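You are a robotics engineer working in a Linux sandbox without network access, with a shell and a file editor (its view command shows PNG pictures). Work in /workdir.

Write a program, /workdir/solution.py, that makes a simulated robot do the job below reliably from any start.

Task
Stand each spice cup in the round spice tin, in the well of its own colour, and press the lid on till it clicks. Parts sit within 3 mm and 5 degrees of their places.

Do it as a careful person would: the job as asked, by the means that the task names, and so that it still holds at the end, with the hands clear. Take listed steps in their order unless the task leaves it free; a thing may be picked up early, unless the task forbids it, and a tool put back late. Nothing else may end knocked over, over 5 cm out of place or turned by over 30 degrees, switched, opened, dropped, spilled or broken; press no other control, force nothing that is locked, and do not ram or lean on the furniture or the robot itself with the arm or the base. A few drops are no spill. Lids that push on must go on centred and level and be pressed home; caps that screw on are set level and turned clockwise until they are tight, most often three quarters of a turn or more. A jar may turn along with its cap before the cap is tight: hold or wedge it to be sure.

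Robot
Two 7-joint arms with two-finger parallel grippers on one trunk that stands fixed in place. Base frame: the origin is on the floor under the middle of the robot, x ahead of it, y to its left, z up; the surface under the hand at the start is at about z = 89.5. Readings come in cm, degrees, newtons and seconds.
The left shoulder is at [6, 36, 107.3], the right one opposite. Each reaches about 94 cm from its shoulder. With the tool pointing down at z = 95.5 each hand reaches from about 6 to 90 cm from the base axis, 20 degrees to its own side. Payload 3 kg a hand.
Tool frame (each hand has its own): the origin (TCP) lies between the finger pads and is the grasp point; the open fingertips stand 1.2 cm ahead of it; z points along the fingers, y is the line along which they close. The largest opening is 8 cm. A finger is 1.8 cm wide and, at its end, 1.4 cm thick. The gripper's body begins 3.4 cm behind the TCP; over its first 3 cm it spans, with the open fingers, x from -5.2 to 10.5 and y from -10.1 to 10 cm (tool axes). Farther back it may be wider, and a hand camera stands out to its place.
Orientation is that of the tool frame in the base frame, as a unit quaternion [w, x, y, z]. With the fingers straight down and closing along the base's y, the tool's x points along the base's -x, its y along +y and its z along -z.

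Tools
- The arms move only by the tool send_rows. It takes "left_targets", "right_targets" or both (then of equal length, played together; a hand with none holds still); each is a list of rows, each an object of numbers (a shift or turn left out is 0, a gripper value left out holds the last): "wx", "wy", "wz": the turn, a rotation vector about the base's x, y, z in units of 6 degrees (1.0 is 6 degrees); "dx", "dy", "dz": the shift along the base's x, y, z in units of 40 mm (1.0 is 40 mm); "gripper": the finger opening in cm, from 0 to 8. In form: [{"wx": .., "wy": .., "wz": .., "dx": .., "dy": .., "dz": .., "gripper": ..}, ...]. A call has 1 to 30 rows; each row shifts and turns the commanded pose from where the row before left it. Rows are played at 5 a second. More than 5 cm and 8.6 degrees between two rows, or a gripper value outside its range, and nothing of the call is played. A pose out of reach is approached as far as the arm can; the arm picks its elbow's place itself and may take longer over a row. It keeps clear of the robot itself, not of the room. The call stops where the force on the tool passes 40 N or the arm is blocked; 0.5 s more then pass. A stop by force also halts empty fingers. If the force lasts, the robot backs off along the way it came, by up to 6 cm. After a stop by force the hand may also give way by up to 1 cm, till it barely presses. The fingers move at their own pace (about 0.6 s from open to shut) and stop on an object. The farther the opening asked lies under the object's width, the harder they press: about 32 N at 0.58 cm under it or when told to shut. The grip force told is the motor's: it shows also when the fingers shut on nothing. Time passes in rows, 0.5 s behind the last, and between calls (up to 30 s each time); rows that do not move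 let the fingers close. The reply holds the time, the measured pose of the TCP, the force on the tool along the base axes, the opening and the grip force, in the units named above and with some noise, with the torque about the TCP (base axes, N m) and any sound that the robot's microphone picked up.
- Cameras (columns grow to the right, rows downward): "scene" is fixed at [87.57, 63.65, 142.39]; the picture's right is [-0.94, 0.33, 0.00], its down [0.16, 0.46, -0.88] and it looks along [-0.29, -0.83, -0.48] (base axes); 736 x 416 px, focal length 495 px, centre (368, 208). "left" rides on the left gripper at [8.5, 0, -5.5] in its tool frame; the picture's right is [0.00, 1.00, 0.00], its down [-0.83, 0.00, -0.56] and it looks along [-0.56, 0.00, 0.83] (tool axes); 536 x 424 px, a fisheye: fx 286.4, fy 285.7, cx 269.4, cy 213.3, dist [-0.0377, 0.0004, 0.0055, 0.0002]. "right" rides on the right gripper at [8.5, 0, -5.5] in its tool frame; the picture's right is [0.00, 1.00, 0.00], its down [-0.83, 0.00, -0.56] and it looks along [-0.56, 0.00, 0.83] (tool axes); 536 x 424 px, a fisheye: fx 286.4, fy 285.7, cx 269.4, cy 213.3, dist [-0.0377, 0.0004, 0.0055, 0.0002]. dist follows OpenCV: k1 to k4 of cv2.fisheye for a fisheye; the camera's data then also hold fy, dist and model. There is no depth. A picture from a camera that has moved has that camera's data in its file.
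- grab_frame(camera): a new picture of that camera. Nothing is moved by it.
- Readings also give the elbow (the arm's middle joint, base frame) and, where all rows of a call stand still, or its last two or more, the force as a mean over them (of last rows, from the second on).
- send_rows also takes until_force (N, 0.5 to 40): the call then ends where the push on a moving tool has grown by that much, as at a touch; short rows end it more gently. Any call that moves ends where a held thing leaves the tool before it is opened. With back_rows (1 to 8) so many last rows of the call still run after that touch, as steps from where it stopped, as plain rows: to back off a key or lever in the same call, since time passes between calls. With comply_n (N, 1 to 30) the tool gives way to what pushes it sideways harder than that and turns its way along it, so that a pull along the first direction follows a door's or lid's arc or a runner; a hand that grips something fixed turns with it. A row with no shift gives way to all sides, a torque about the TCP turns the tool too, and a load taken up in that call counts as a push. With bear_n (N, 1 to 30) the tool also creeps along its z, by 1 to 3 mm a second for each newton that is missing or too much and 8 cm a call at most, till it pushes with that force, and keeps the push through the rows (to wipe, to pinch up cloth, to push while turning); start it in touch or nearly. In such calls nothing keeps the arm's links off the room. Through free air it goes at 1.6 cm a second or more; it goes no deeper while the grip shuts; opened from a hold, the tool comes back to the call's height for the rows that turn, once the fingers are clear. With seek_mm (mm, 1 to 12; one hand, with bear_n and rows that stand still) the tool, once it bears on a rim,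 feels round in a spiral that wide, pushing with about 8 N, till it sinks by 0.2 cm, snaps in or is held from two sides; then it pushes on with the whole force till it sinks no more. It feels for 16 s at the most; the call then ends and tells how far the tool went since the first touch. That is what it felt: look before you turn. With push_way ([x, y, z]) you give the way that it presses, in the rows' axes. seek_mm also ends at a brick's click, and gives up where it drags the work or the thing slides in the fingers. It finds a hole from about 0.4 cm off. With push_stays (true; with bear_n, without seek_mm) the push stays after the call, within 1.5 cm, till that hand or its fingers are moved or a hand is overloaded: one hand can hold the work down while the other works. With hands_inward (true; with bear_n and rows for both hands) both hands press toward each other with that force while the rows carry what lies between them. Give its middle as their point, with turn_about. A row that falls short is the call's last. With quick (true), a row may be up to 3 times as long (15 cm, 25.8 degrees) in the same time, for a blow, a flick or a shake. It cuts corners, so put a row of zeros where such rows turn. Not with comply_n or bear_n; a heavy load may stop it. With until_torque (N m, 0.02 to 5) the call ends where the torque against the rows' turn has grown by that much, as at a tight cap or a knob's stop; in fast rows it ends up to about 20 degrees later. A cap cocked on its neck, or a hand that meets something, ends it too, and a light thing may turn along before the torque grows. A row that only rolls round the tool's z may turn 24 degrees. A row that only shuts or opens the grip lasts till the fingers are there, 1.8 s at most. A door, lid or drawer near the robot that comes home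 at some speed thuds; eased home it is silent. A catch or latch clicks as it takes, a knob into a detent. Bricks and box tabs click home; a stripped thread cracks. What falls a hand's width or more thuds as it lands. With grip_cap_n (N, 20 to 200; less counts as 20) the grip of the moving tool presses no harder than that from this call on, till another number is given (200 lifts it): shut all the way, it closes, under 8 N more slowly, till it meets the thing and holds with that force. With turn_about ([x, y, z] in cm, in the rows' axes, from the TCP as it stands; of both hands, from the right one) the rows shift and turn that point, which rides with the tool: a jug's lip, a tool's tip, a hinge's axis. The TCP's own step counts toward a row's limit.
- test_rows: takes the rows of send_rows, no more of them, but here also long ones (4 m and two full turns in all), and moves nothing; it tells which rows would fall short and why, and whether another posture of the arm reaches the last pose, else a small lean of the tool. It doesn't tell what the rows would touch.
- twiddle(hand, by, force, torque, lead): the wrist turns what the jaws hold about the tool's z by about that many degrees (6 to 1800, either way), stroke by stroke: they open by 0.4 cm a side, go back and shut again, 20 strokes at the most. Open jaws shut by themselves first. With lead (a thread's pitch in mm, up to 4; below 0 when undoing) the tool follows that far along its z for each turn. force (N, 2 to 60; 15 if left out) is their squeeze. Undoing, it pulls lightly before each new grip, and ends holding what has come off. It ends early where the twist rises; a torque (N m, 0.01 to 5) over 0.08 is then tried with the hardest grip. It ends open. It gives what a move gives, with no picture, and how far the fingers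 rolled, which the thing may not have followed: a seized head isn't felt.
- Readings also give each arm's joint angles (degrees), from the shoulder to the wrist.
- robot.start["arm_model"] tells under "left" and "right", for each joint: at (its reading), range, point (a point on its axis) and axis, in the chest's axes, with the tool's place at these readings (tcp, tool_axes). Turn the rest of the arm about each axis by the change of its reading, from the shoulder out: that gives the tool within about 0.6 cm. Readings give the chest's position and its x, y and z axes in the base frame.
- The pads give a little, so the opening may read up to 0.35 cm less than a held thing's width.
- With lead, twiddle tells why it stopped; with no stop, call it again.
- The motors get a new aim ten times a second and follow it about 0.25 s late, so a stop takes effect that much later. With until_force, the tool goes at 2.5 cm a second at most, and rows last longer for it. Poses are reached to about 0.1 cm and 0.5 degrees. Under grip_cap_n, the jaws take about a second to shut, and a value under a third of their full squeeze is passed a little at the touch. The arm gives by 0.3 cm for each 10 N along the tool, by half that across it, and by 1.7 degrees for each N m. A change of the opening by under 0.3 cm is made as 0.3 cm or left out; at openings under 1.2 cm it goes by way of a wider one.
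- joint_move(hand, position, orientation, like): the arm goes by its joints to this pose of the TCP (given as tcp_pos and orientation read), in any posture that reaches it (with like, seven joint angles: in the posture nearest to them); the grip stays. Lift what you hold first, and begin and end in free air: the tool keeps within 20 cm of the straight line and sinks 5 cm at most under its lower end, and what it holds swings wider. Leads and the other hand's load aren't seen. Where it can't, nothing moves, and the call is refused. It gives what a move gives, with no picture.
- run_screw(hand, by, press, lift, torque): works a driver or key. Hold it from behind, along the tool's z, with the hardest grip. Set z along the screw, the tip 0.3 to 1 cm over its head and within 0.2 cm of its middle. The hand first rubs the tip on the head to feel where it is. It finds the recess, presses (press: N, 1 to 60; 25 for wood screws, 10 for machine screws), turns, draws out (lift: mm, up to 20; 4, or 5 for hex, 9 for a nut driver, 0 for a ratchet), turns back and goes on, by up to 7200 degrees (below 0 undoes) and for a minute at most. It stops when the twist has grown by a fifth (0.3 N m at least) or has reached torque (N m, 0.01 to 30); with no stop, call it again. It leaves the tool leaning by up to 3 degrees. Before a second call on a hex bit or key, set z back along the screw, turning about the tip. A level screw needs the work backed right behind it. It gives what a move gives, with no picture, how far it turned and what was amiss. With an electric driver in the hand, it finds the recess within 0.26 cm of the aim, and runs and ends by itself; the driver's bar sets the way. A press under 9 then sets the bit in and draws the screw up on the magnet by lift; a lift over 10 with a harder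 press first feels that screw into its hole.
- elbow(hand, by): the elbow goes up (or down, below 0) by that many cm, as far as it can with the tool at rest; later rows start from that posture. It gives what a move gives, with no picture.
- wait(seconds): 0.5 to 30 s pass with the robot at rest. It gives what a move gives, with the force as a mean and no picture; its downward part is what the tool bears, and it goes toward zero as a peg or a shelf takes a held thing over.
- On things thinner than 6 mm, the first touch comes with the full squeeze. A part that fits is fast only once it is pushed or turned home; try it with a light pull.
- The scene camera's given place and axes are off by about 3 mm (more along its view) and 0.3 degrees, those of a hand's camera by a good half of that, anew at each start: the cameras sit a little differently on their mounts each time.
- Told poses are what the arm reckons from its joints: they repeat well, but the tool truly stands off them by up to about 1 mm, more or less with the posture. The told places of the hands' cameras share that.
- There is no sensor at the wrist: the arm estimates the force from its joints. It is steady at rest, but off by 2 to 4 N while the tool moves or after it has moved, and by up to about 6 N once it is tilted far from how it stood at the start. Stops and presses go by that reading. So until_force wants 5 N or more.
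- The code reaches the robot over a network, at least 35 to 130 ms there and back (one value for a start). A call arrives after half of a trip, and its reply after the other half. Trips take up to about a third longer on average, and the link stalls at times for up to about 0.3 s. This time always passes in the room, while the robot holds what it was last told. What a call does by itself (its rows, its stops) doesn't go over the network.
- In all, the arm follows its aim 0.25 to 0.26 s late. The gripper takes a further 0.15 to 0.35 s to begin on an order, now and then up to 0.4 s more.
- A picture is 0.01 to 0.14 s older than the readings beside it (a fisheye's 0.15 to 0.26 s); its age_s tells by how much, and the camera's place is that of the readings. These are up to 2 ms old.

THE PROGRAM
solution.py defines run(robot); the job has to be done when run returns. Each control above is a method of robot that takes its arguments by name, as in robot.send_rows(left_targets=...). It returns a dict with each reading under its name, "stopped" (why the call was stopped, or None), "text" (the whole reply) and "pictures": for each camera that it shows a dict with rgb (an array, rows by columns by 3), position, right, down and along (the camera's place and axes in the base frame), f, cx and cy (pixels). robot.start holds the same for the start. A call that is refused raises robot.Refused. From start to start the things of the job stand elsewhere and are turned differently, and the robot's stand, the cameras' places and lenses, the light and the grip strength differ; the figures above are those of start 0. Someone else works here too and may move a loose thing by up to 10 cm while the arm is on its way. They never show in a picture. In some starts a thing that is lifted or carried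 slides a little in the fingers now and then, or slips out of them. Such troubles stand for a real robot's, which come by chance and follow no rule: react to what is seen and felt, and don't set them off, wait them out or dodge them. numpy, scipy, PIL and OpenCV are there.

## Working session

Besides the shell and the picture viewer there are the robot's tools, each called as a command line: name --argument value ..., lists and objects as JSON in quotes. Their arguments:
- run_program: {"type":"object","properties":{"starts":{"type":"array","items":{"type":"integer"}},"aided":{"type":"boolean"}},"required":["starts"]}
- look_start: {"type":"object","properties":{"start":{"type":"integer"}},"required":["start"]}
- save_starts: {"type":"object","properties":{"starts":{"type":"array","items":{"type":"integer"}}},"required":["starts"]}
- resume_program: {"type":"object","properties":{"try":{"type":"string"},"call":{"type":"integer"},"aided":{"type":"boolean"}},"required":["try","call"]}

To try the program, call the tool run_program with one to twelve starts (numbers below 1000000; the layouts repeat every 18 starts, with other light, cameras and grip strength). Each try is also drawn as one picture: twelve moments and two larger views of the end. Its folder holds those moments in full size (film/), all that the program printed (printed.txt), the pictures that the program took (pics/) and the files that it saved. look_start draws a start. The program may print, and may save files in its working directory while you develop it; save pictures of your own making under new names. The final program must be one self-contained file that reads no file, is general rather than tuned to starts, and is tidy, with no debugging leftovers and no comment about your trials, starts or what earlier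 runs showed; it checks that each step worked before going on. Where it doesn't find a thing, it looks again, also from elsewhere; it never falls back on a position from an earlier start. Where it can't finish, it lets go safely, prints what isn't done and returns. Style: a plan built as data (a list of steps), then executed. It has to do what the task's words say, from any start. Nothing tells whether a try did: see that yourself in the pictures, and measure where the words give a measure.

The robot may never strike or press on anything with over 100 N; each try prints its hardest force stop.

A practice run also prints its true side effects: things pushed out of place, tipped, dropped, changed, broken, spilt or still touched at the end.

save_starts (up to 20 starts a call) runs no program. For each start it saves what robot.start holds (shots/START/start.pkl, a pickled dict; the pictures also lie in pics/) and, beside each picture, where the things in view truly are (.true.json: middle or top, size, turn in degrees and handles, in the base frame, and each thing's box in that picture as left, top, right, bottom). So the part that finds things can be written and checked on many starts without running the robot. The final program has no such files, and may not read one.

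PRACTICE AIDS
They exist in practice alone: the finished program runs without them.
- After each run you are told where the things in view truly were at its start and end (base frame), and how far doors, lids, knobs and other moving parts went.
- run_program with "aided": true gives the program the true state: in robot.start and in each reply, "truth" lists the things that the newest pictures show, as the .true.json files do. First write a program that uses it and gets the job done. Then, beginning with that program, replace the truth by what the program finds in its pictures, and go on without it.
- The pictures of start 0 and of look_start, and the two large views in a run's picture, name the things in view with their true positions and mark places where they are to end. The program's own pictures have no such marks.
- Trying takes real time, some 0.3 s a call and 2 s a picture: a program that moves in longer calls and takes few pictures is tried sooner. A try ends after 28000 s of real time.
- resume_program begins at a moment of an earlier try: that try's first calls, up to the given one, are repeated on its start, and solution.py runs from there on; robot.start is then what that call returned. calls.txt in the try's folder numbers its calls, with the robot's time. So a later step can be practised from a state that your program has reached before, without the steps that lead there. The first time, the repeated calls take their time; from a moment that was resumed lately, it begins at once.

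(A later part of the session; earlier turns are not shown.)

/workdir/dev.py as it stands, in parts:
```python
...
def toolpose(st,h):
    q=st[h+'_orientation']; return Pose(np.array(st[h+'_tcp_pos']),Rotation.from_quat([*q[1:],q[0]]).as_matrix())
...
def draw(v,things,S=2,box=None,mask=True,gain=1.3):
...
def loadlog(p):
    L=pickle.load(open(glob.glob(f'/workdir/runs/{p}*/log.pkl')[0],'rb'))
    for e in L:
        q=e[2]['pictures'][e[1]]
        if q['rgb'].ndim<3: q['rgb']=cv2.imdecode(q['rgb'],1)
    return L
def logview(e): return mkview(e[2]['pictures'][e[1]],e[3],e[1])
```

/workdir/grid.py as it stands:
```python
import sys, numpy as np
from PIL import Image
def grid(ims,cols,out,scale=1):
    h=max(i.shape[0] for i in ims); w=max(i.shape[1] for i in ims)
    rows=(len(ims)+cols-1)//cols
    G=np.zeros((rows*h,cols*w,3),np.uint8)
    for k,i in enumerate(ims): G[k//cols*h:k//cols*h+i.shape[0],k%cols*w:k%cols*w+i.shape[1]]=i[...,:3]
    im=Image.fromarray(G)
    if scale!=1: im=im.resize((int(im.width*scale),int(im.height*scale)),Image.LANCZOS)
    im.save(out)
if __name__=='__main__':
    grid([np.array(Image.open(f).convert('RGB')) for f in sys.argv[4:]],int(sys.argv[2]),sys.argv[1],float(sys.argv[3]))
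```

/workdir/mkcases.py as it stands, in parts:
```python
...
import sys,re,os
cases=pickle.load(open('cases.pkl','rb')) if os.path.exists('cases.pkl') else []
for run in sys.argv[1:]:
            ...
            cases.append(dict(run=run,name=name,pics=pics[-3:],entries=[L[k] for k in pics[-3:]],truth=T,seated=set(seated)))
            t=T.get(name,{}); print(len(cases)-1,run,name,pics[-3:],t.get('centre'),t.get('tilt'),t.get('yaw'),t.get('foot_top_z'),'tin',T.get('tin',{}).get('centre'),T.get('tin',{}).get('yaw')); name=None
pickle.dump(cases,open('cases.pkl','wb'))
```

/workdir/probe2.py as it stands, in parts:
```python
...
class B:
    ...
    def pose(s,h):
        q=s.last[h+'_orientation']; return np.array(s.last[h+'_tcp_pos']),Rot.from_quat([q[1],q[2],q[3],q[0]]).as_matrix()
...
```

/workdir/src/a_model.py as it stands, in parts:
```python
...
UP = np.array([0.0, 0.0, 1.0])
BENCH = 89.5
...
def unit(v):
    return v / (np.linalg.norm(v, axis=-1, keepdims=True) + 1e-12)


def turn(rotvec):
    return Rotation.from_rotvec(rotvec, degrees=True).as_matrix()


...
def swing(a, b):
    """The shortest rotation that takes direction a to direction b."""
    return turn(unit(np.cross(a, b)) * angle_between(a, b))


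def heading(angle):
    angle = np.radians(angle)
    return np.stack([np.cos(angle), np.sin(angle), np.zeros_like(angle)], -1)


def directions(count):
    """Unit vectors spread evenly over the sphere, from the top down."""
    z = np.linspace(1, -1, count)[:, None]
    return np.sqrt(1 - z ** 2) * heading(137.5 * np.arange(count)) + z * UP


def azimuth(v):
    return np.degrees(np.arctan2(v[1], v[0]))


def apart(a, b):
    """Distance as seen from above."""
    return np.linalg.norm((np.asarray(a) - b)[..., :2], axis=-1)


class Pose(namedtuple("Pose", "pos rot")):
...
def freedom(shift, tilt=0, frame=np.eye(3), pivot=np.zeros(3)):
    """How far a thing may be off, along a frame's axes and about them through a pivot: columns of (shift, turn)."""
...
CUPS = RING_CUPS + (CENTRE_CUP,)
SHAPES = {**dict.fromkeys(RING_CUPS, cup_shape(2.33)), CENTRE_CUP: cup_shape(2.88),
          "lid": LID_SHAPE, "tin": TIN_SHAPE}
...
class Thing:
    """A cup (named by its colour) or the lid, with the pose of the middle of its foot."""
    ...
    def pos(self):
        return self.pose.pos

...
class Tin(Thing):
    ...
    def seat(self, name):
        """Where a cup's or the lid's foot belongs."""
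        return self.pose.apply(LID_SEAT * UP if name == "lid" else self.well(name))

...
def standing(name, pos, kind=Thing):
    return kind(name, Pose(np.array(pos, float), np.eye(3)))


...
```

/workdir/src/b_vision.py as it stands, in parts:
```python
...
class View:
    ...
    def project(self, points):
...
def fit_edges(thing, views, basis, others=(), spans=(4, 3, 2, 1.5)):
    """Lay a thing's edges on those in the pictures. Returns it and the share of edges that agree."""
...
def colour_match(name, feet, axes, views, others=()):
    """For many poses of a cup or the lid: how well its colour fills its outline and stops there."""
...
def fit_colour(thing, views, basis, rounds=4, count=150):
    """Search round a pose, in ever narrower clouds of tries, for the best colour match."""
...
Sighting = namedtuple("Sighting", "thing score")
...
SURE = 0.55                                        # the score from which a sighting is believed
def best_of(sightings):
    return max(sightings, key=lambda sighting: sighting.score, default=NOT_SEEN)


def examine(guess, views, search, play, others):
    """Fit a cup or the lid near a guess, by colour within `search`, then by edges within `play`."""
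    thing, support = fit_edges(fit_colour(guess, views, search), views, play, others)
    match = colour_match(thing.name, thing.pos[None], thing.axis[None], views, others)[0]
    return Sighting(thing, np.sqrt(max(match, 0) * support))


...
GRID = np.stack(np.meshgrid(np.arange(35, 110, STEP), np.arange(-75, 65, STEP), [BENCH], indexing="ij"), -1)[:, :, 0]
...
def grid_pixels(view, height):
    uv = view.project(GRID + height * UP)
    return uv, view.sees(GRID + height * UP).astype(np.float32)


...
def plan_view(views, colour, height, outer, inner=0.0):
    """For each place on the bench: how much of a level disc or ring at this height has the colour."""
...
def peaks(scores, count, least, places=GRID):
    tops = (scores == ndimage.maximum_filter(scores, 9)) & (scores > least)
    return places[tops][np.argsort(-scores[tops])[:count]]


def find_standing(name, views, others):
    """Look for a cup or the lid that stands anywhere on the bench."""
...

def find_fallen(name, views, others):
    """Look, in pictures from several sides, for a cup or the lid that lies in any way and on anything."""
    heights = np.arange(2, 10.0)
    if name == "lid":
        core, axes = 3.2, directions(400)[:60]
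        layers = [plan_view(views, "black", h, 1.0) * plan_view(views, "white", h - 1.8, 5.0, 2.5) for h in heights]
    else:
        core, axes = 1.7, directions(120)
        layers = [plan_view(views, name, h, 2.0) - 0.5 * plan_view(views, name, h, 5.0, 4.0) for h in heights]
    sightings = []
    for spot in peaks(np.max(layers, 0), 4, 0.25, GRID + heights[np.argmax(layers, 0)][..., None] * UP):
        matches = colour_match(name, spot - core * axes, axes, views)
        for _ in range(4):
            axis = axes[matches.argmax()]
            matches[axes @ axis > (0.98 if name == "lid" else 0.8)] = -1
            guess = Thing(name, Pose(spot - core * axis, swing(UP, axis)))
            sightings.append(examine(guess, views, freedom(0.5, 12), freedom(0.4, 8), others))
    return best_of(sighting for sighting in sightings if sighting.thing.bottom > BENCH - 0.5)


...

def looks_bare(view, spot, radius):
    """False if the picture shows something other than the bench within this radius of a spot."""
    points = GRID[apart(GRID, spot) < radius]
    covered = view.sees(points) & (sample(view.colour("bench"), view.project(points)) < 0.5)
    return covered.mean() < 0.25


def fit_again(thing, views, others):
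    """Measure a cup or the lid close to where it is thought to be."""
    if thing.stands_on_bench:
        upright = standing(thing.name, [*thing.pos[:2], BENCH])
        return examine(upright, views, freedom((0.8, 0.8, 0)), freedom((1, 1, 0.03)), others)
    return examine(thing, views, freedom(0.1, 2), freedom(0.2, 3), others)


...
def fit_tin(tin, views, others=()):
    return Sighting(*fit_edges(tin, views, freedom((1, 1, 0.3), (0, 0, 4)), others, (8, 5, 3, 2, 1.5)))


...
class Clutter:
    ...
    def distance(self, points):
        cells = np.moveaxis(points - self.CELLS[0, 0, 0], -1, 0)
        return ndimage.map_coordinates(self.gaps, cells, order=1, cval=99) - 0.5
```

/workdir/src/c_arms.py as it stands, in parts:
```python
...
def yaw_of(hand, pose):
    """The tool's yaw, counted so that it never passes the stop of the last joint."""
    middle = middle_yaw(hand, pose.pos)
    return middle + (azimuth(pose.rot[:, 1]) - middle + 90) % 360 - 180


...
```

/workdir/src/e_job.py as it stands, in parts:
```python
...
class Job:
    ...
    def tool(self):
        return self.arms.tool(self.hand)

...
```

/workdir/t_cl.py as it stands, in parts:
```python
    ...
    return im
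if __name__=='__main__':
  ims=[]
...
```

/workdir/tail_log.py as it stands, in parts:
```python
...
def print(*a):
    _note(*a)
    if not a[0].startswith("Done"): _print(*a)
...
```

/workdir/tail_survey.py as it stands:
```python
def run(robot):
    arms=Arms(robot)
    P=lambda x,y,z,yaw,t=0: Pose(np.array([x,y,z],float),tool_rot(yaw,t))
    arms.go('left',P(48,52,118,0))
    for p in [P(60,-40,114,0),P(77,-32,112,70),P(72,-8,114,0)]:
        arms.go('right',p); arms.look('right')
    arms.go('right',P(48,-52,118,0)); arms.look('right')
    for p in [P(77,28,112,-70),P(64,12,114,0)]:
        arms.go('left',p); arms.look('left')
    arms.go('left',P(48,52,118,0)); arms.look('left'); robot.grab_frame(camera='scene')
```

View /workdir/view/show.png

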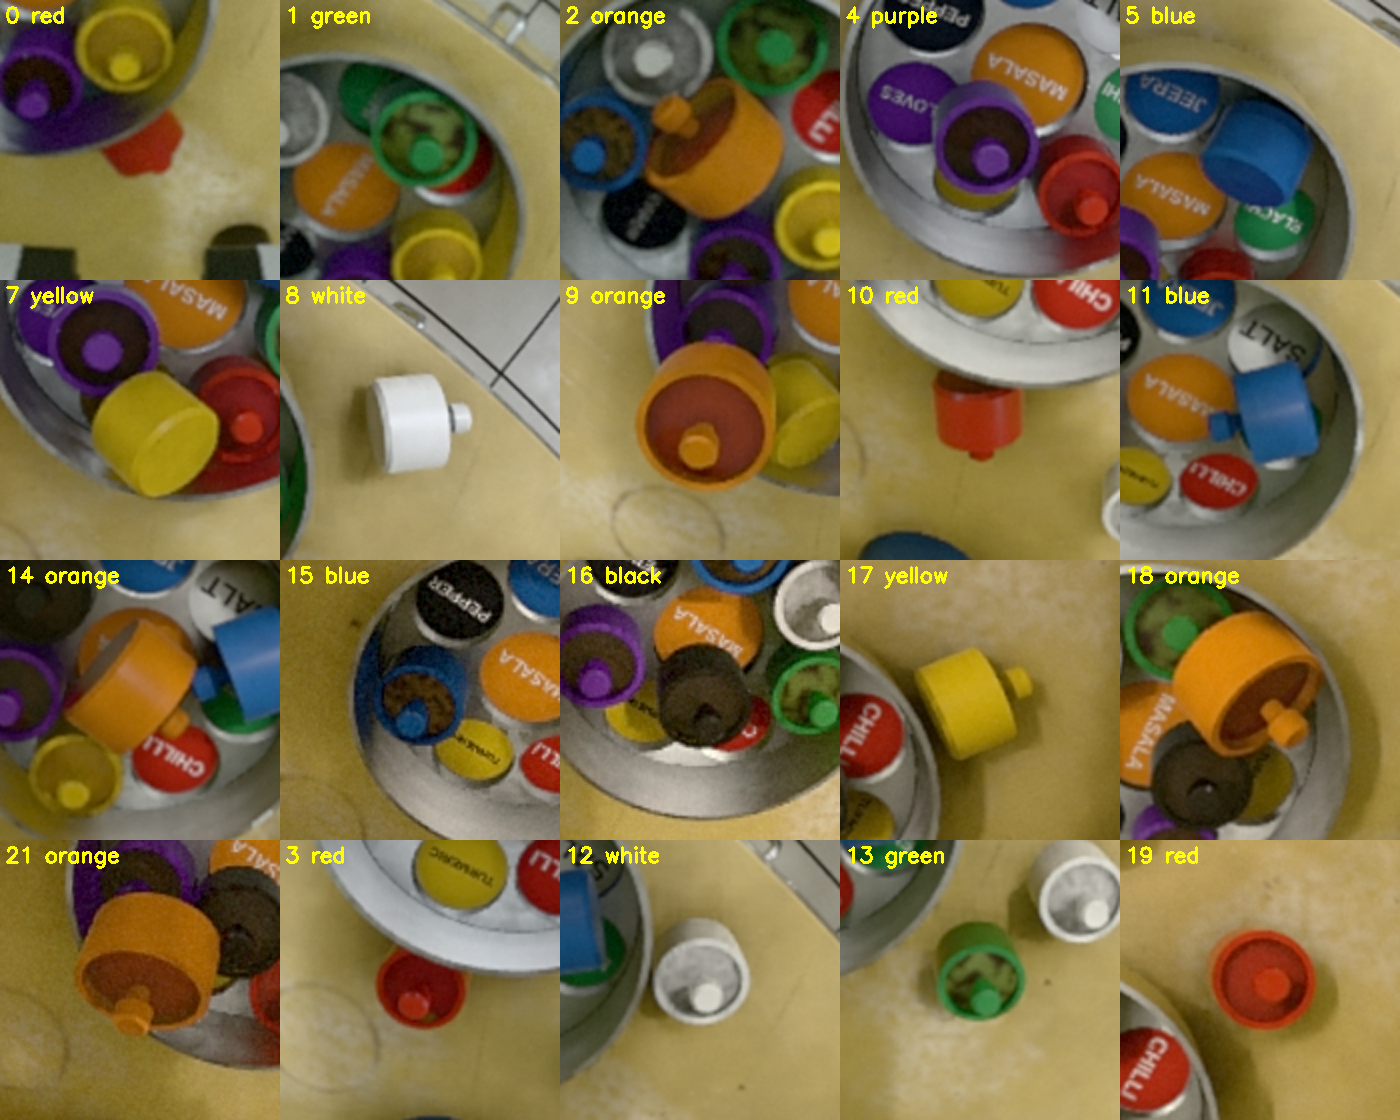

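```bash
cd /workdir; cat > t_cases.py <<'E'
from dev import *
import sys
from multiprocessing import Pool
RING=('yellow','red','green','white','blue','black','purple')
C=pickle.load(open('cases.pkl','rb'))
def setup(c):
    views=[logview(e) for e in c['entries']]; T=c['truth']; name=c['name']
    tin=Tin('tin',Pose(np.array([*T['tin']['centre'][:2],BENCH]),turn((T['tin']['yaw']+90)*UP)),RING)
    seated=frozenset(n for n in CUPS if n!=name and (n in c['seated'] or n in T and np.linalg.norm(np.array(T[n]['centre'])-tin.seat(n)-2.45*UP)<0.4))
    tin=replace(tin,seated=seated)
    others=[standing(n,[*T[n]['centre'][:2],BENCH]) for n in CUPS+('lid',) if n!=name and n in T and T[n]['tilt']==0 and T[n]['foot_top_z'][0]<89.6]
    if name!='lid': 
        t2=fit_tin(tin,views,others)
        if t2.score>0.5: tin=t2.thing
    return views,tin,[tin]+others
def one(i):
    c=C[i]; t=c['truth'].get(c['name'])
    if not t: return f'{i} no truth',None,None
    views,tin,others=setup(c); t0=time.time()
    spot=np.array([*views[1].tool.pos[:2],BENCH])
    s=find_anyhow(c['name'],views,others,tin,spot)
    if s.thing is None: return f'{i} none',None,None
    err=np.linalg.norm(s.thing.middle-t['centre'])
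    ims=[]
    for v in views:
        u=v.project(np.array(t['centre'])).astype(int); h=55; x0,y0=np.clip(u-h,0,[536-2*h,424-2*h]); ims.append(draw(v,[s.thing],2,(x0,y0,x0+2*h,y0+2*h)))
    cv2.putText(ims[0],str(i),(5,22),0,.7,(255,255,0),2)
    return f"{i:2d} {c['name']:7s} score {s.score:.2f} err {err:.2f} tilt {s.thing.tilt:.0f}/{t['tilt']} {time.time()-t0:.1f}s {'' if err<0.5 and abs(s.thing.tilt-t['tilt'])<15 and s.score>=SURE else '<<<<'}",ims,s.thing
if __name__=='__main__':
    ids=list(map(int,sys.argv[1:])) or range(len(C))
    cv2.setNumThreads(1)
    with Pool(6) as p: R=p.map(one,ids)
    for r in R: print(r[0])
    pickle.dump({i:(r[2].pos,r[2].pose.rot) for i,r in zip(ids,R) if r[2]},open('case_fits.pkl','wb'))
    bad=[im for r in R if r[1] and ('<<' in r[0] or len(sys.argv)>1) for im in r[1]]
    if bad: grid(bad[:36],6,'view/show.png',1)
E
nproc; python - <<'E'
def sub(path, old, new):
    s=open(path).read(); assert s.count(old)==1, (path, old); open(path,'w').write(s.replace(old,new))
B='/workdir/src/b_vision.py'
s=open(B).read()
i=s.index('def find_fallen'); j=s.index('def looks_bare')
s=s[:i]+'''def find_fallen(name, views, others, near):
    """Look, in pictures from several sides of a spot, for a cup or the lid that lies in any way and on anything."""
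    heights = np.arange(2, 10.0)
    if name == "lid":
        core, axes = 3.2, directions(400)[:60]
        layers = [plan_view(views, "black", h, 1.0) * plan_view(views, "white", h - 1.8, 5.0, 2.5) for h in heights]
    else:
        core, axes = 1.7, directions(120)
        layers = [plan_view(views, name, h, 2.0) - 0.5 * plan_view(views, name, h, 5.0, 4.0) for h in heights]
    layers = [layer * (sum(grid_pixels(view, h)[1] for view in views) > 1.5) for layer, h in zip(layers, heights)]
    scores = np.max(layers, 0) * (apart(GRID, near) < 20)
    sightings = []
    for spot in peaks(scores, 4, 0.25, GRID + heights[np.argmax(layers, 0)][..., None] * UP):
        matches = colour_match(name, spot - core * axes, axes, views)
        for _ in range(4):
            axis = axes[matches.argmax()]
            matches[axes @ axis > (0.98 if name == "lid" else 0.8)] = -1
            guess = Thing(name, Pose(spot - core * axis, swing(UP, axis)))
            sightings.append(examine(guess, views, freedom(0.5, 12), freedom(0.4, 8), others))
    return best_of(sighting for sighting in sightings if rests(sighting.thing, others))


def rests(thing, others):
    """Whether a pose is neither sunk in the bench nor afloat in the air."""
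    gaps = [part.distance(thing.shell).min() for other in others for part in other.parts]
    return thing.bottom > BENCH - 0.5 and min(gaps + [thing.bottom - BENCH]) < 1.5


def find_anyhow(name, views, others, tin, near):
    """Look for a cup or the lid on the bench, in or on the tin, or fallen; the plainest answer is preferred."""
    sightings = [find_standing(name, views, others)]
    fallen = find_fallen(name, views, others, near)
    sightings.append(fallen._replace(score=fallen.score - 0.04))
    if name in CUPS:
        for well in set(CUPS) - tin.seated:
            sightings.append(fit_again(standing(name, tin.seat(well), SunkCup), views, others))
    print("  anyhow", [(float(round(s.score, 2)), s.thing.middle, round(s.thing.tilt)) for s in sightings if s.score > 0.4])  # DEBUG
    return best_of(sightings)


'''+s[j:]
open(B,'w').write(s)
E
python t_cases.py | grep -v anyhow
```

```text
2
 0 red     score 0.45 err 0.44 tilt 0/90 11.5s <<<<
 1 green   score 0.70 err 0.44 tilt 2/0 7.8s 
 2 orange  score 0.43 err 1.46 tilt 99/70 6.3s <<<<
 3 red     score 0.83 err 0.10 tilt 0/0 15.2s 
 4 purple  score 0.41 err 3.48 tilt 2/0 9.8s <<<<
 5 blue    score 0.71 err 0.93 tilt 152/134 11.7s <<<<
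 6 green   score 0.89 err 0.16 tilt 0/0 13.4s 
 7 yellow  score 0.72 err 1.11 tilt 146/139 11.0s <<<<
 8 white   score 0.76 err 0.15 tilt 90/90 18.5s 
 9 orange  score 0.39 err 8.56 tilt 4/5 11.8s <<<<
10 red     score 0.50 err 8.26 tilt 0/90 11.3s <<<<
11 blue    score 0.80 err 0.71 tilt 93/90 13.7s <<<<
12 white   score 0.69 err 0.21 tilt 0/0 21.7s 
13 green   score 0.68 err 0.18 tilt 0/0 11.4s 
14 orange  score 0.70 err 0.56 tilt 91/90 6.8s <<<<
15 blue    score 0.85 err 0.46 tilt 1/0 15.5s 
16 black   score 0.69 err 1.80 tilt 110/0 15.2s <<<<
17 yellow  score 0.49 err 0.28 tilt 0/90 13.4s <<<<
18 orange  score 0.68 err 0.43 tilt 54/45 10.7s 
19 red     score 0.80 err 0.14 tilt 0/0 9.9s 
20 yellow  score 0.71 err 0.18 tilt 0/0 5.2s 
21 orange  score 0.40 err 2.89 tilt 68/25 3.9s <<<<
```

View /workdir/view/show.png

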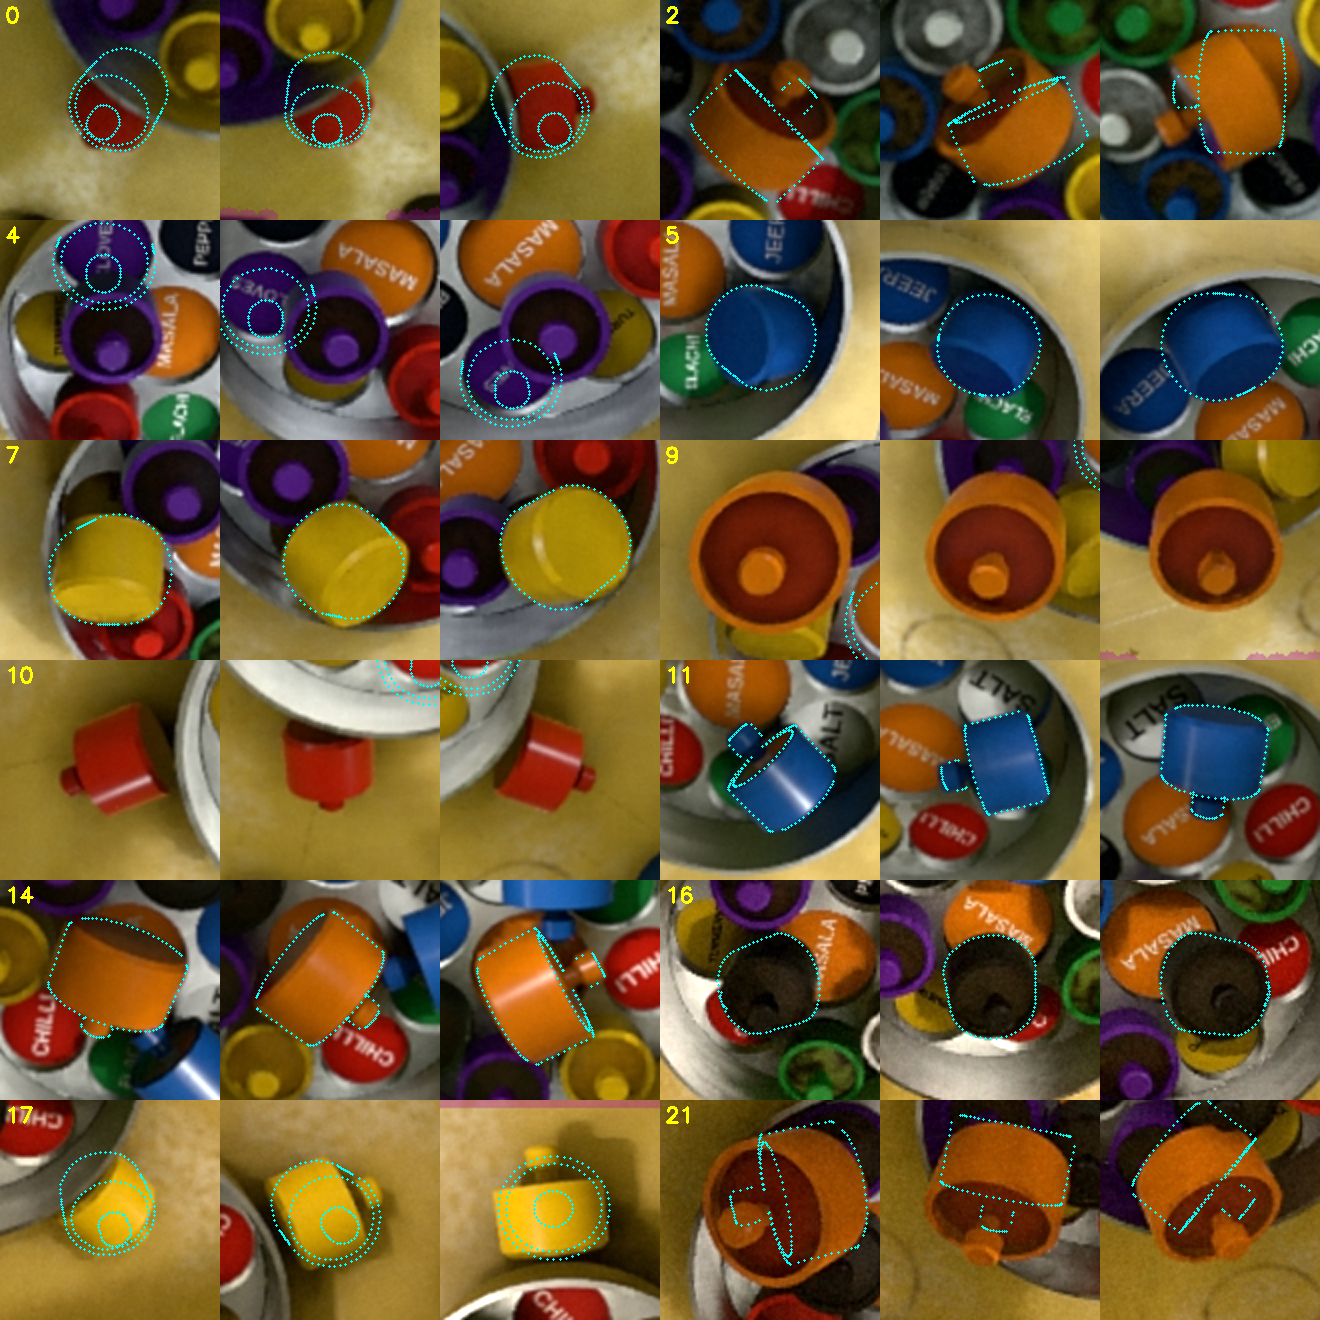

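```bash
cd /workdir; cat > t_true.py <<'E'
from t_cases import *
def truefit(i):
    c=C[i]; t=c['truth'].get(c['name'])
    if not t: return None
    views,tin,others=setup(c); best=[]
    for az in (range(0,360,20) if t['tilt'] else [0]):
        ax=turn(az*UP)@turn([0,t['tilt'],0])@UP
        h=SHAPES[c['name']].height/2
        g=Thing(c['name'],Pose(np.array(t['centre'])-h*ax,swing(UP,ax)))
        best.append(Sighting(g,colour_match(g.name,g.pos[None],ax[None],views)[0]))
    R=[]
    for g,_ in sorted(best,key=lambda s:-s.score)[:4]:
        f,sup=fit_edges(g,views,freedom(0.3,5),others,(8,5,3,2,1.5)); m=colour_match(f.name,f.pos[None],f.axis[None],views,others)[0]
        R.append((np.sqrt(max(m,0)*sup),sup,m,f))
    sc,sup,m,f=max(R,key=lambda r:r[0])
    return f"{i:2d} {c['name']:7s} score {sc:.2f} sup {sup:.2f} col {m:.2f} d {f.middle-t['centre']} tilt {f.tilt:.0f}/{t['tilt']} az {azimuth(f.axis):.0f} yaw {t['yaw']} bottom {f.bottom-BENCH:.2f}",(f.pos,f.pose.rot)
if __name__=='__main__':
    cv2.setNumThreads(1)
    with Pool(2) as p: R=p.map(truefit,range(len(C)))
    for r in R:
        if r: print(r[0])
    pickle.dump({i:r[1] for i,r in enumerate(R) if r},open('true_fits.pkl','wb'))
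E
OMP_NUM_THREADS=1 python t_true.py
```

```text
 0 red     score 0.87 sup 0.84 col 0.90 d [ 0.08  0.07 -0.6 ] tilt 91/90 az 69 yaw -21.0 bottom -0.54
 1 green   score 0.74 sup 0.67 col 0.81 d [-0.12  0.03 -0.42] tilt 2/0 az -122 yaw -160.0 bottom 0.77
 2 orange  score 0.80 sup 0.75 col 0.86 d [ 0.06 -0.07 -0.28] tilt 70/70 az -104 yaw -78.0 bottom 0.07
 3 red     score 0.83 sup 0.77 col 0.90 d [ 0.07  0.1  -0.16] tilt 2/0 az 19 yaw -154.0 bottom -0.29
 4 purple  score 0.82 sup 0.91 col 0.74 d [-0.    0.16 -0.15] tilt 1/0 az 64 yaw 73.0 bottom 1.07
 5 blue    score 0.87 sup 0.86 col 0.87 d [ 0.06  0.14 -0.16] tilt 137/134 az 170 yaw -99.0 bottom 0.14
 6 green   score 0.91 sup 0.88 col 0.94 d [ 0.01  0.18 -0.17] tilt 2/0 az 87 yaw -62.0 bottom -0.28
 7 yellow  score 0.95 sup 0.96 col 0.94 d [ 0.02  0.23 -0.05] tilt 143/139 az -87 yaw -167.0 bottom 2.03
 8 white   score 0.80 sup 0.86 col 0.74 d [-0.05  0.06 -0.12] tilt 90/90 az 132 yaw 42.0 bottom -0.05
 9 orange  score 0.97 sup 0.97 col 0.97 d [ 0.04  0.19 -0.09] tilt 5/5 az 141 yaw -27.0 bottom 5.15
10 red     score 0.80 sup 0.89 col 0.71 d [ 0.33 -0.11 -0.96] tilt 92/90 az 37 yaw -54.0 bottom -0.92
11 blue    score 0.85 sup 0.79 col 0.92 d [ 0.1  0.1 -0.7] tilt 91/90 az -38 yaw -129.0 bottom 0.56
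12 white   score 0.77 sup 0.64 col 0.93 d [ 0.08  0.05 -0.76] tilt 3/0 az 97 yaw -21.0 bottom -0.92
13 green   score 0.90 sup 0.85 col 0.95 d [ 0.18  0.24 -0.86] tilt 1/0 az 70 yaw -92.0 bottom -0.93
14 orange  score 0.74 sup 0.75 col 0.74 d [ 0.02 -0.01 -0.54] tilt 91/90 az 85 yaw -7.0 bottom -0.13
15 blue    score 0.85 sup 0.87 col 0.82 d [ 0.25  0.02 -0.4 ] tilt 1/0 az 121 yaw -16.0 bottom -0.10
16 black   score 0.67 sup 0.59 col 0.77 d [ 0.15  0.32 -0.25] tilt 6/0 az 47 yaw -112.0 bottom 0.81
17 yellow  score 0.84 sup 0.88 col 0.80 d [ 0.04  0.1  -0.56] tilt 91/90 az 65 yaw 155.0 bottom -0.50
18 orange  score 0.81 sup 0.73 col 0.90 d [ 0.    0.12 -0.49] tilt 44/45 az -7 yaw -21.0 bottom 1.24
19 red     score 0.88 sup 0.83 col 0.93 d [-0.01  0.14 -0.42] tilt 0/0 az 128 yaw 20.0 bottom -0.48
20 yellow  score 0.86 sup 0.88 col 0.84 d [ 0.    0.02 -0.4 ] tilt 1/0 az -151 yaw -94.0 bottom -0.49
21 orange  score 0.90 sup 0.83 col 0.99 d [ 0.    0.04 -0.27] tilt 25/25 az 30 yaw -70.0 bottom 3.62
```

```bash
cd /workdir; python - <<'E'
def sub(path, old, new):
    s=open(path).read(); assert s.count(old)==1, (path, old); open(path,'w').write(s.replace(old,new))
B='/workdir/src/b_vision.py'
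s=open(B).read()
i=s.index('def find_fallen'); j=s.index('def find_anyhow')
s=s[:i]+'''def likely_poses(name, views, near, count=60):
    """Poses near a spot, all unlike each other, in which a cup's or the lid's colours fit the pictures."""
    random, heights, lid = np.random.default_rng(0), np.arange(2, 10.0), name == "lid"
    odds = np.array([(plan_view(views, "black", h, 1.0) * plan_view(views, "white", h - 1.8, 5.0, 2.5) if lid
                      else plan_view(views, name, h, 2.3) - 0.5 * plan_view(views, name, h, 5.5, 4.5))
                     * (sum(grid_pixels(view, h)[1] for view in views) > 1.5) for h in heights], float)
    odds = ((np.maximum(odds, 0) * (apart(GRID, near) < 20)) ** 2 + 1e-12).ravel()
    cores = random.choice((GRID + heights[:, None, None, None] * UP).reshape(-1, 3), 4000, p=odds / odds.sum())
    axes = unit(random.normal(size=cores.shape) + 4 * lid * UP)
    core = 3.2 if lid else 1.7
    scores = colour_match(name, cores - core * axes, axes, views)
    best = np.argsort(-scores)[:400]
    cores, axes, scores = cores[best], axes[best], scores[best]
    for spread in np.linspace(0.5, 0.15, 16):
        new_cores = cores + spread * random.normal(size=cores.shape)
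        new_axes = unit(axes + (0.1 if lid else 0.3) * spread * random.normal(size=axes.shape))
        new_scores = colour_match(name, new_cores - core * new_axes, new_axes, views)
        better = new_scores > scores
        cores[better], axes[better], scores[better] = new_cores[better], new_axes[better], new_scores[better]
    while count and scores.max() > 0.3:
        k = scores.argmax()
        scores[np.linalg.norm(cores - cores[k], axis=1) + (9 if lid else 3) * np.linalg.norm(axes - axes[k], axis=1) < 1.3] = 0
        count -= 1
        yield Thing(name, Pose(cores[k] - core * axes[k], swing(UP, axes[k])))


def find_fallen(name, views, others, near):
    """Look, in pictures from several sides of a spot, for a cup or the lid that lies in any way and on anything."""
    rough = [examine(guess, views, freedom(0.5, 10), (), (8, 5, 3)) for guess in likely_poses(name, views, near)]
    rough = sorted((sighting for sighting in rough if rests(sighting.thing, others)), key=lambda sighting: -sighting.score)
    return best_of(examine(guess, views, freedom(0.3, 5), others, (5, 3, 2, 1.5)) for guess, _ in rough[:6])


def rests(thing, others):
    """Whether a pose is neither sunk in the bench nor afloat in the air."""
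    gaps = [part.distance(thing.shell).min() for other in others for part in other.parts]
    return thing.bottom > BENCH - 1.2 and min(gaps + [thing.bottom - BENCH]) < 1.5


'''+s[j:]
open(B,'w').write(s)
sub(B,'''def examine(guess, views, search, play, others):
    """Fit a cup or the lid near a guess, by colour within `search`, then by edges within `play`."""
    thing, support = fit_edges(fit_colour(guess, views, search), views, play, others)''','''def examine(guess, views, play, others, spans=(4, 3, 2, 1.5)):
    """Fit a cup or the lid near a guess; it scores by how well both its edges and its colour agree."""
    thing, support = fit_edges(guess, views, play, others, spans)''')
sub(B,'''        return examine(upright, views, freedom((0.8, 0.8, 0)), freedom((1, 1, 0.03)), others)
    return examine(thing, views, freedom(0.1, 2), freedom(0.2, 3), others)''','''        return examine(fit_colour(upright, views, freedom((0.8, 0.8, 0))), views, freedom((1, 1, 0.03)), others)
    return examine(thing, views, freedom(0.2, 3), others, (6, 4, 3, 2, 1.5))''')
sub('/workdir/src/a_model.py','''def directions(count):
    """Unit vectors spread evenly over the sphere, from the top down."""
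    z = np.linspace(1, -1, count)[:, None]
    return np.sqrt(1 - z ** 2) * heading(137.5 * np.arange(count)) + z * UP


''','')
sub('/workdir/t_cases.py',"err=np.linalg.norm(s.thing.middle-t['centre'])","err=np.linalg.norm((s.thing.middle-t['centre'])*[1,1,.4])")
sub('/workdir/t_cases.py',"Pool(6)","Pool(2)")
E
export OMP_NUM_THREADS=1 OPENBLAS_NUM_THREADS=1; python t_cases.py | grep -v anyhow
```

```text
 0 red     score 0.82 err 0.36 tilt 90/90 7.0s 
 1 green   score 0.69 err 0.20 tilt 2/0 5.4s 
 2 orange  score 0.77 err 0.14 tilt 70/70 5.7s 
 3 red     score 0.83 err 0.09 tilt 0/0 6.7s 
 4 purple  score 0.78 err 0.17 tilt 1/0 5.2s 
 5 blue    score 0.83 err 0.19 tilt 138/134 4.7s 
 6 green   score 0.89 err 0.16 tilt 0/0 5.8s 
 7 yellow  score 0.91 err 0.24 tilt 144/139 5.2s 
 8 white   score 0.76 err 0.10 tilt 90/90 5.5s 
 9 orange  score 0.93 err 0.19 tilt 5/5 5.4s 
10 red     score 0.76 err 0.57 tilt 92/90 5.9s <<<<
11 blue    score 0.81 err 0.33 tilt 90/90 5.0s 
12 white   score 0.71 err 0.89 tilt 122/0 6.5s <<<<
13 green   score 0.85 err 0.47 tilt 1/0 4.4s 
14 orange  score 0.70 err 0.23 tilt 91/90 4.2s 
15 blue    score 0.85 err 0.28 tilt 1/0 5.2s 
16 black   score 0.81 err 0.79 tilt 179/0 5.6s <<<<
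17 yellow  score 0.81 err 0.29 tilt 88/90 4.8s 
18 orange  score 0.77 err 0.23 tilt 44/45 4.6s 
19 red     score 0.85 err 0.22 tilt 0/0 4.0s 
20 yellow  score 0.82 err 0.17 tilt 1/0 4.0s 
21 orange  score 0.87 err 0.12 tilt 25/25 4.0s 
```

```bash
cd /workdir; grep -n -B6 "fell short" runs/008_start1/trace.txt | cut -c1-260 | head -12; grep -n -i -A3 "test_rows" probe2.py tail_survey.py runs/00[234]*/solution.py | cut -c1-200 | head -20; grep -h -i "test\|joints allow" runs/00[2345]*/printed.txt | cut -c1-400 | sort | uniq -c | sort -rn | head -8; grep -n "stopped.*force on the tool pass\|overload\|over 40\|passed" runs/008_start4/trace.txt | cut -c1-250 | head
```

```text
774-  find tin 0.6 (array([ 61.78, -22.22,  89.24]), 0)
775-  anyhow [(np.float64(0.69), array([ 61.83, -21.06,  92.44]), 81), (np.float64(0.4), array([ 61.7, -22.6,  89.5]), 0)]
776-  find orange 0.69 (array([ 61.83, -21.06,  92.44]), 81)
777-Trying to stand the orange cup in its well: no grasp has room enough.
778-   [490] t=1915.0 r n=25 [67.64, -2.67, 111.98] w 2.38 F [0.3, -0.4, 0.1]  ['right hand out of reach, approached as far as the arm can: row 20 (row 20: joint 1 at its end (1 is at the shoulder); short by 1.2']
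779-   [491] t=1915.9 r n=8 [67.67, -2.58, 111.95] w 2.38 F [0.9, -0.4, -0.9]  ['right hand out of reach, approached as far as the arm can: row 2 (row 2: joint 1 at its end (1 is at the shoulder); short by 0.6 c']
780:Trying to stand the black cup in its well: the right arm fell short.
781-   [492] t=1916.7 r n=7 [67.68, -2.59, 111.95] w 2.38 F [0.6, -1.1, -0.8]  ['right hand out of reach, approached as far as the arm can: row 1 (row 1: joint 1 at its end (1 is at the shoulder); short by 0.4 c']
782-   [493] t=1917.6 r n=7 [67.6, -2.35, 111.92] w 2.38 F [1.0, -0.6, -1.7]  ['right hand out of reach, approached as far as the arm can: row 2 (row 2: joint 1 at its end (1 is at the shoulder); short by 1.1 c']
783:Trying to stand the black cup in its well: the right arm fell short.
784-   [494] t=1918.4 r n=7 [67.6, -2.36, 111.93] w 2.38 F [0.8, 0.1, -0.6]  ['right hand out of reach, approached as far as the arm can: row 1 (row 1: joint 1 at its end (1 is at the shoulder); short by 0.4 c']
785-   [495] t=1919.1 r n=7 [67.6, -2.36, 111.92] w 2.38 F [0.8, 0.1, -0.6]  ['right hand out of reach, approached as far as the arm can: row 1 (row 1: joint 1 at its end (1 is at the shoulder); short by 0.4 c']
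      1 right joints allow a turn about the tool's z of: [110.0, -220.0]
885:   [588] t=1444.3 r n=8 [62.47, -19.01, 96.65] w 2.72 F [-1.0, -0.7, 2.4]  ['stopped in row 5 (right hand): the force on the tool passed its limit at 45 N (the readings are from after the stop); the commande']
886:Trying to stand the blue cup in its well: stopped in row 5 (right hand): the force on the tool passed its limit at 45 N (the readings are from after the stop).
901:   [598] t=1477.9 r n=7 [62.34, -19.27, 96.61] w 2.74 F [-3.4, -1.6, 2.7]  ['stopped in row 4 (right hand): the force on the tool passed its limit at 40 N (the readings are from after the stop); the commande']
902:Trying to stand the blue cup in its well: stopped in row 4 (right hand): the force on the tool passed its limit at 40 N (the readings are from after the stop).
917:   [608] t=1509.8 r n=7 [62.27, -19.19, 96.55] w 2.72 F [-2.3, -0.8, 1.8]  ['stopped in row 4 (right hand): the force on the tool passed its limit at 40 N (the readings are from after the stop); the commande']
918:Trying to stand the blue cup in its well: stopped in row 4 (right hand): the force on the tool passed its limit at 40 N (the readings are from after the stop).
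933:   [618] t=1542.3 r n=8 [63.3, -19.37, 96.43] w 2.71 F [0.3, 0.5, 0.3]  ['stopped in row 5 (right hand): the force on the tool passed its limit at 64 N (the readings are from after the stop); the commande']
934:Trying to stand the blue cup in its well: stopped in row 5 (right hand): the force on the tool passed its limit at 64 N (the readings are from after the stop).
```

```bash
cd /workdir; python - <<'E'
from dev import *
L=loadlog('008_start1')
for k in list(range(3,len(L),9))+[len(L)-3,len(L)-2,len(L)-1]:
    e=L[k]; h=e[1]; st=e[3]; p=toolpose(st,h); print(k,h[0],p.pos,'yaw %.0f'%yaw_of(h,p),st[h+'_joint angles'],st[h+'_elbow'])
E
python - <<'E'
import pickle
s=pickle.load(open('/workdir/shots/0/start.pkl','rb'))
m=s['arm_model']['right']; print(m.keys())
for j in m.get('joints',[]): print(j)
print({k:v for k,v in m.items() if k!='joints'})
E
grep -h "out of reach" runs/00[678]*/trace.txt | cut -c1-200 | awk '{print substr($0,index($0,"["))}' | sed 's/.*\(joint [0-9]\).*/\1/' | sort | uniq -c
```

```text
3 l [ 76.96  28.   112.01] yaw -70 [1.8, 31.3, 6.8, 67.1, -3.4, 81.7, -61.7] [29.42, 34.3, 130.1]
12 r [ 70.09  -8.26 101.35] yaw 40 [19.5, 29.5, 5.0, 85.5, -3.0, 65.0, -15.0] [27.2, -27.71, 130.7]
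21 r [ 78.6   -7.1  101.48] yaw 10 [22.4, 41.2, -0.4, 68.6, -1.9, 60.4, 12.9] [31.0, -25.81, 125.6]
30 r [ 60.06 -19.97 111.93] yaw 106 [21.4, 0.9, -4.9, 110.3, 0.0, 68.7, -89.8] [14.39, -33.5, 138.81]
39 r [ 66.13 -11.91 111.97] yaw -28 [51.1, 19.1, -34.6, 89.6, 10.9, 74.7, 43.2] [20.19, -25.9, 134.9]
48 r [ 77.03 -47.39 111.96] yaw 11 [7.7, 34.9, -26.0, 64.5, 14.5, 83.6, -26.9] [30.4, -36.41, 128.99]
57 r [ 55.99 -23.65 112.01] yaw 34 [35.1, -8.1, -20.1, 120.0, -3.2, 67.6, -17.6] [10.29, -36.51, 139.7]
66 r [ 61.47 -22.19 112.02] yaw 34 [38.0, 2.6, -24.3, 108.3, 0.7, 69.4, -20.6] [15.1, -33.19, 138.51]
75 r [ 60.03 -19.99 112.02] yaw 37 [24.1, 0.9, -7.8, 110.1, 0.5, 69.0, -20.7] [14.41, -33.49, 138.81]
84 r [ 59.95 -20.07 112.04] yaw 36 [18.9, 0.7, -2.5, 110.3, 0.0, 68.9, -20.1] [14.3, -33.51, 138.8]
93 l [ 43.99  50.14 101.65] yaw -0 [5.5, -33.5, -27.6, 172.4, 20.5, 0.1, -43.7] [-4.91, 40.91, 137.7]
102 l [ 69.31   1.69 112.07] yaw -48 [12.2, 34.9, 25.4, 64.2, -14.5, 83.7, -13.0] [28.89, 27.39, 129.0]
111 r [ 77.04 -48.15 112.07] yaw 10 [9.8, 36.0, -30.7, 64.0, 17.7, 84.1, -28.0] [30.68, -36.01, 128.69]
120 r [ 77.07 -47.32 112.1 ] yaw 11 [10.0, 35.5, -29.8, 64.4, 17.0, 83.9, -27.6] [30.5, -35.79, 128.89]
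129 r [ 60.02 -19.97 111.97] yaw 37 [23.3, 0.8, -6.8, 110.3, 0.1, 68.8, -20.5] [14.29, -33.51, 138.81]
138 r [ 76.34 -20.79 112.01] yaw 32 [14.8, 32.7, -3.9, 64.7, 2.2, 82.5, -20.8] [29.39, -30.41, 129.4]
147 r [ 61.39 -23.43 111.97] yaw 33 [10.5, 1.8, 2.3, 109.1, -0.2, 69.3, -20.1] [15.01, -34.0, 138.61]
156 r [ 68.51  -0.35 111.97] yaw 50 [26.1, 32.5, 5.4, 65.3, -2.9, 82.1, -18.7] [27.1, -24.79, 129.5]
165 l [ 77.25  25.39 111.97] yaw 41 [-9.2, 35.4, 27.4, 64.0, -15.2, 83.9, 56.9] [30.62, 36.1, 128.8]
174 r [ 76.95 -48.   111.98] yaw 80 [133.8, -49.9, -112.2, 62.5, -45.2, 92.2, -71.1] [29.6, -49.58, 125.29]
183 r [ 61.37 -23.42 112.  ] yaw 103 [114.2, -37.4, -84.1, 107.0, -38.3, 80.1, -63.3] [21.1, -49.5, 132.88]
192 r [ 61.37 -23.4  111.98] yaw 103 [113.7, -35.5, -84.8, 107.2, -36.5, 78.9, -64.4] [20.7, -48.9, 133.49]
201 r [ 61.39 -23.65 112.05] yaw 102 [116.2, -47.4, -80.5, 105.7, -46.4, 86.1, -58.1] [23.1, -52.5, 129.71]
201 r [ 61.39 -23.65 112.05] yaw 102 [116.2, -47.4, -80.5, 105.7, -46.4, 86.1, -58.1] [23.1, -52.5, 129.71]
202 r [ 61.4  -23.75 111.97] yaw 33 [113.1, -32.9, -85.9, 107.3, -33.8, 78.0, 3.4] [20.11, -48.11, 134.1]
203 r [ 61.42 -23.68 111.95] yaw -37 [112.0, -16.4, -92.7, 108.8, -17.4, 71.3, 62.3] [17.1, -41.49, 137.5]
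dict_keys(['at', 'range', 'point', 'axis', 'slides', 'tcp', 'tool_axes'])
{'at': [5.11, 3.02, 2.68, 89.03, -0.14, 87.94, 7.79], 'range': [[-164.0, 164.0], [-99.0, 99.0], [-164.0, 164.0], [6.0, 174.0], [-164.0, 164.0], [-33.0, 179.0], [-209.0, 119.0]], 'point': [[6.0, -36.0, 0.0], [6.0, -36.0, 0.0], [7.66, -35.85, 31.56], [15.82, -34.74, 31.12], [54.14, -29.52, 37.99], [54.14, -29.52, 37.99], [62.86, -28.32, 27.3]], 'axis': [[0.0, 0.0, 1.0], [-0.0891, 0.996, 0.0], [0.0525, 0.0047, 0.9986], [-0.1354, 0.9908, 0.0025], [0.9901, 0.1354, -0.0357], [-0.1355, 0.9908, 0.0], [0.0003, 0.0, -1.0]], 'slides': [False, False, False, False, False, False, False], 'tcp': [62.86, -28.32, 17.3], 'tool_axes': [[-1.0, 0.0001, -0.0003], [0.0001, 1.0, 0.0], [0.0003, 0.0, -1.0]]}
     10 joint 1
```

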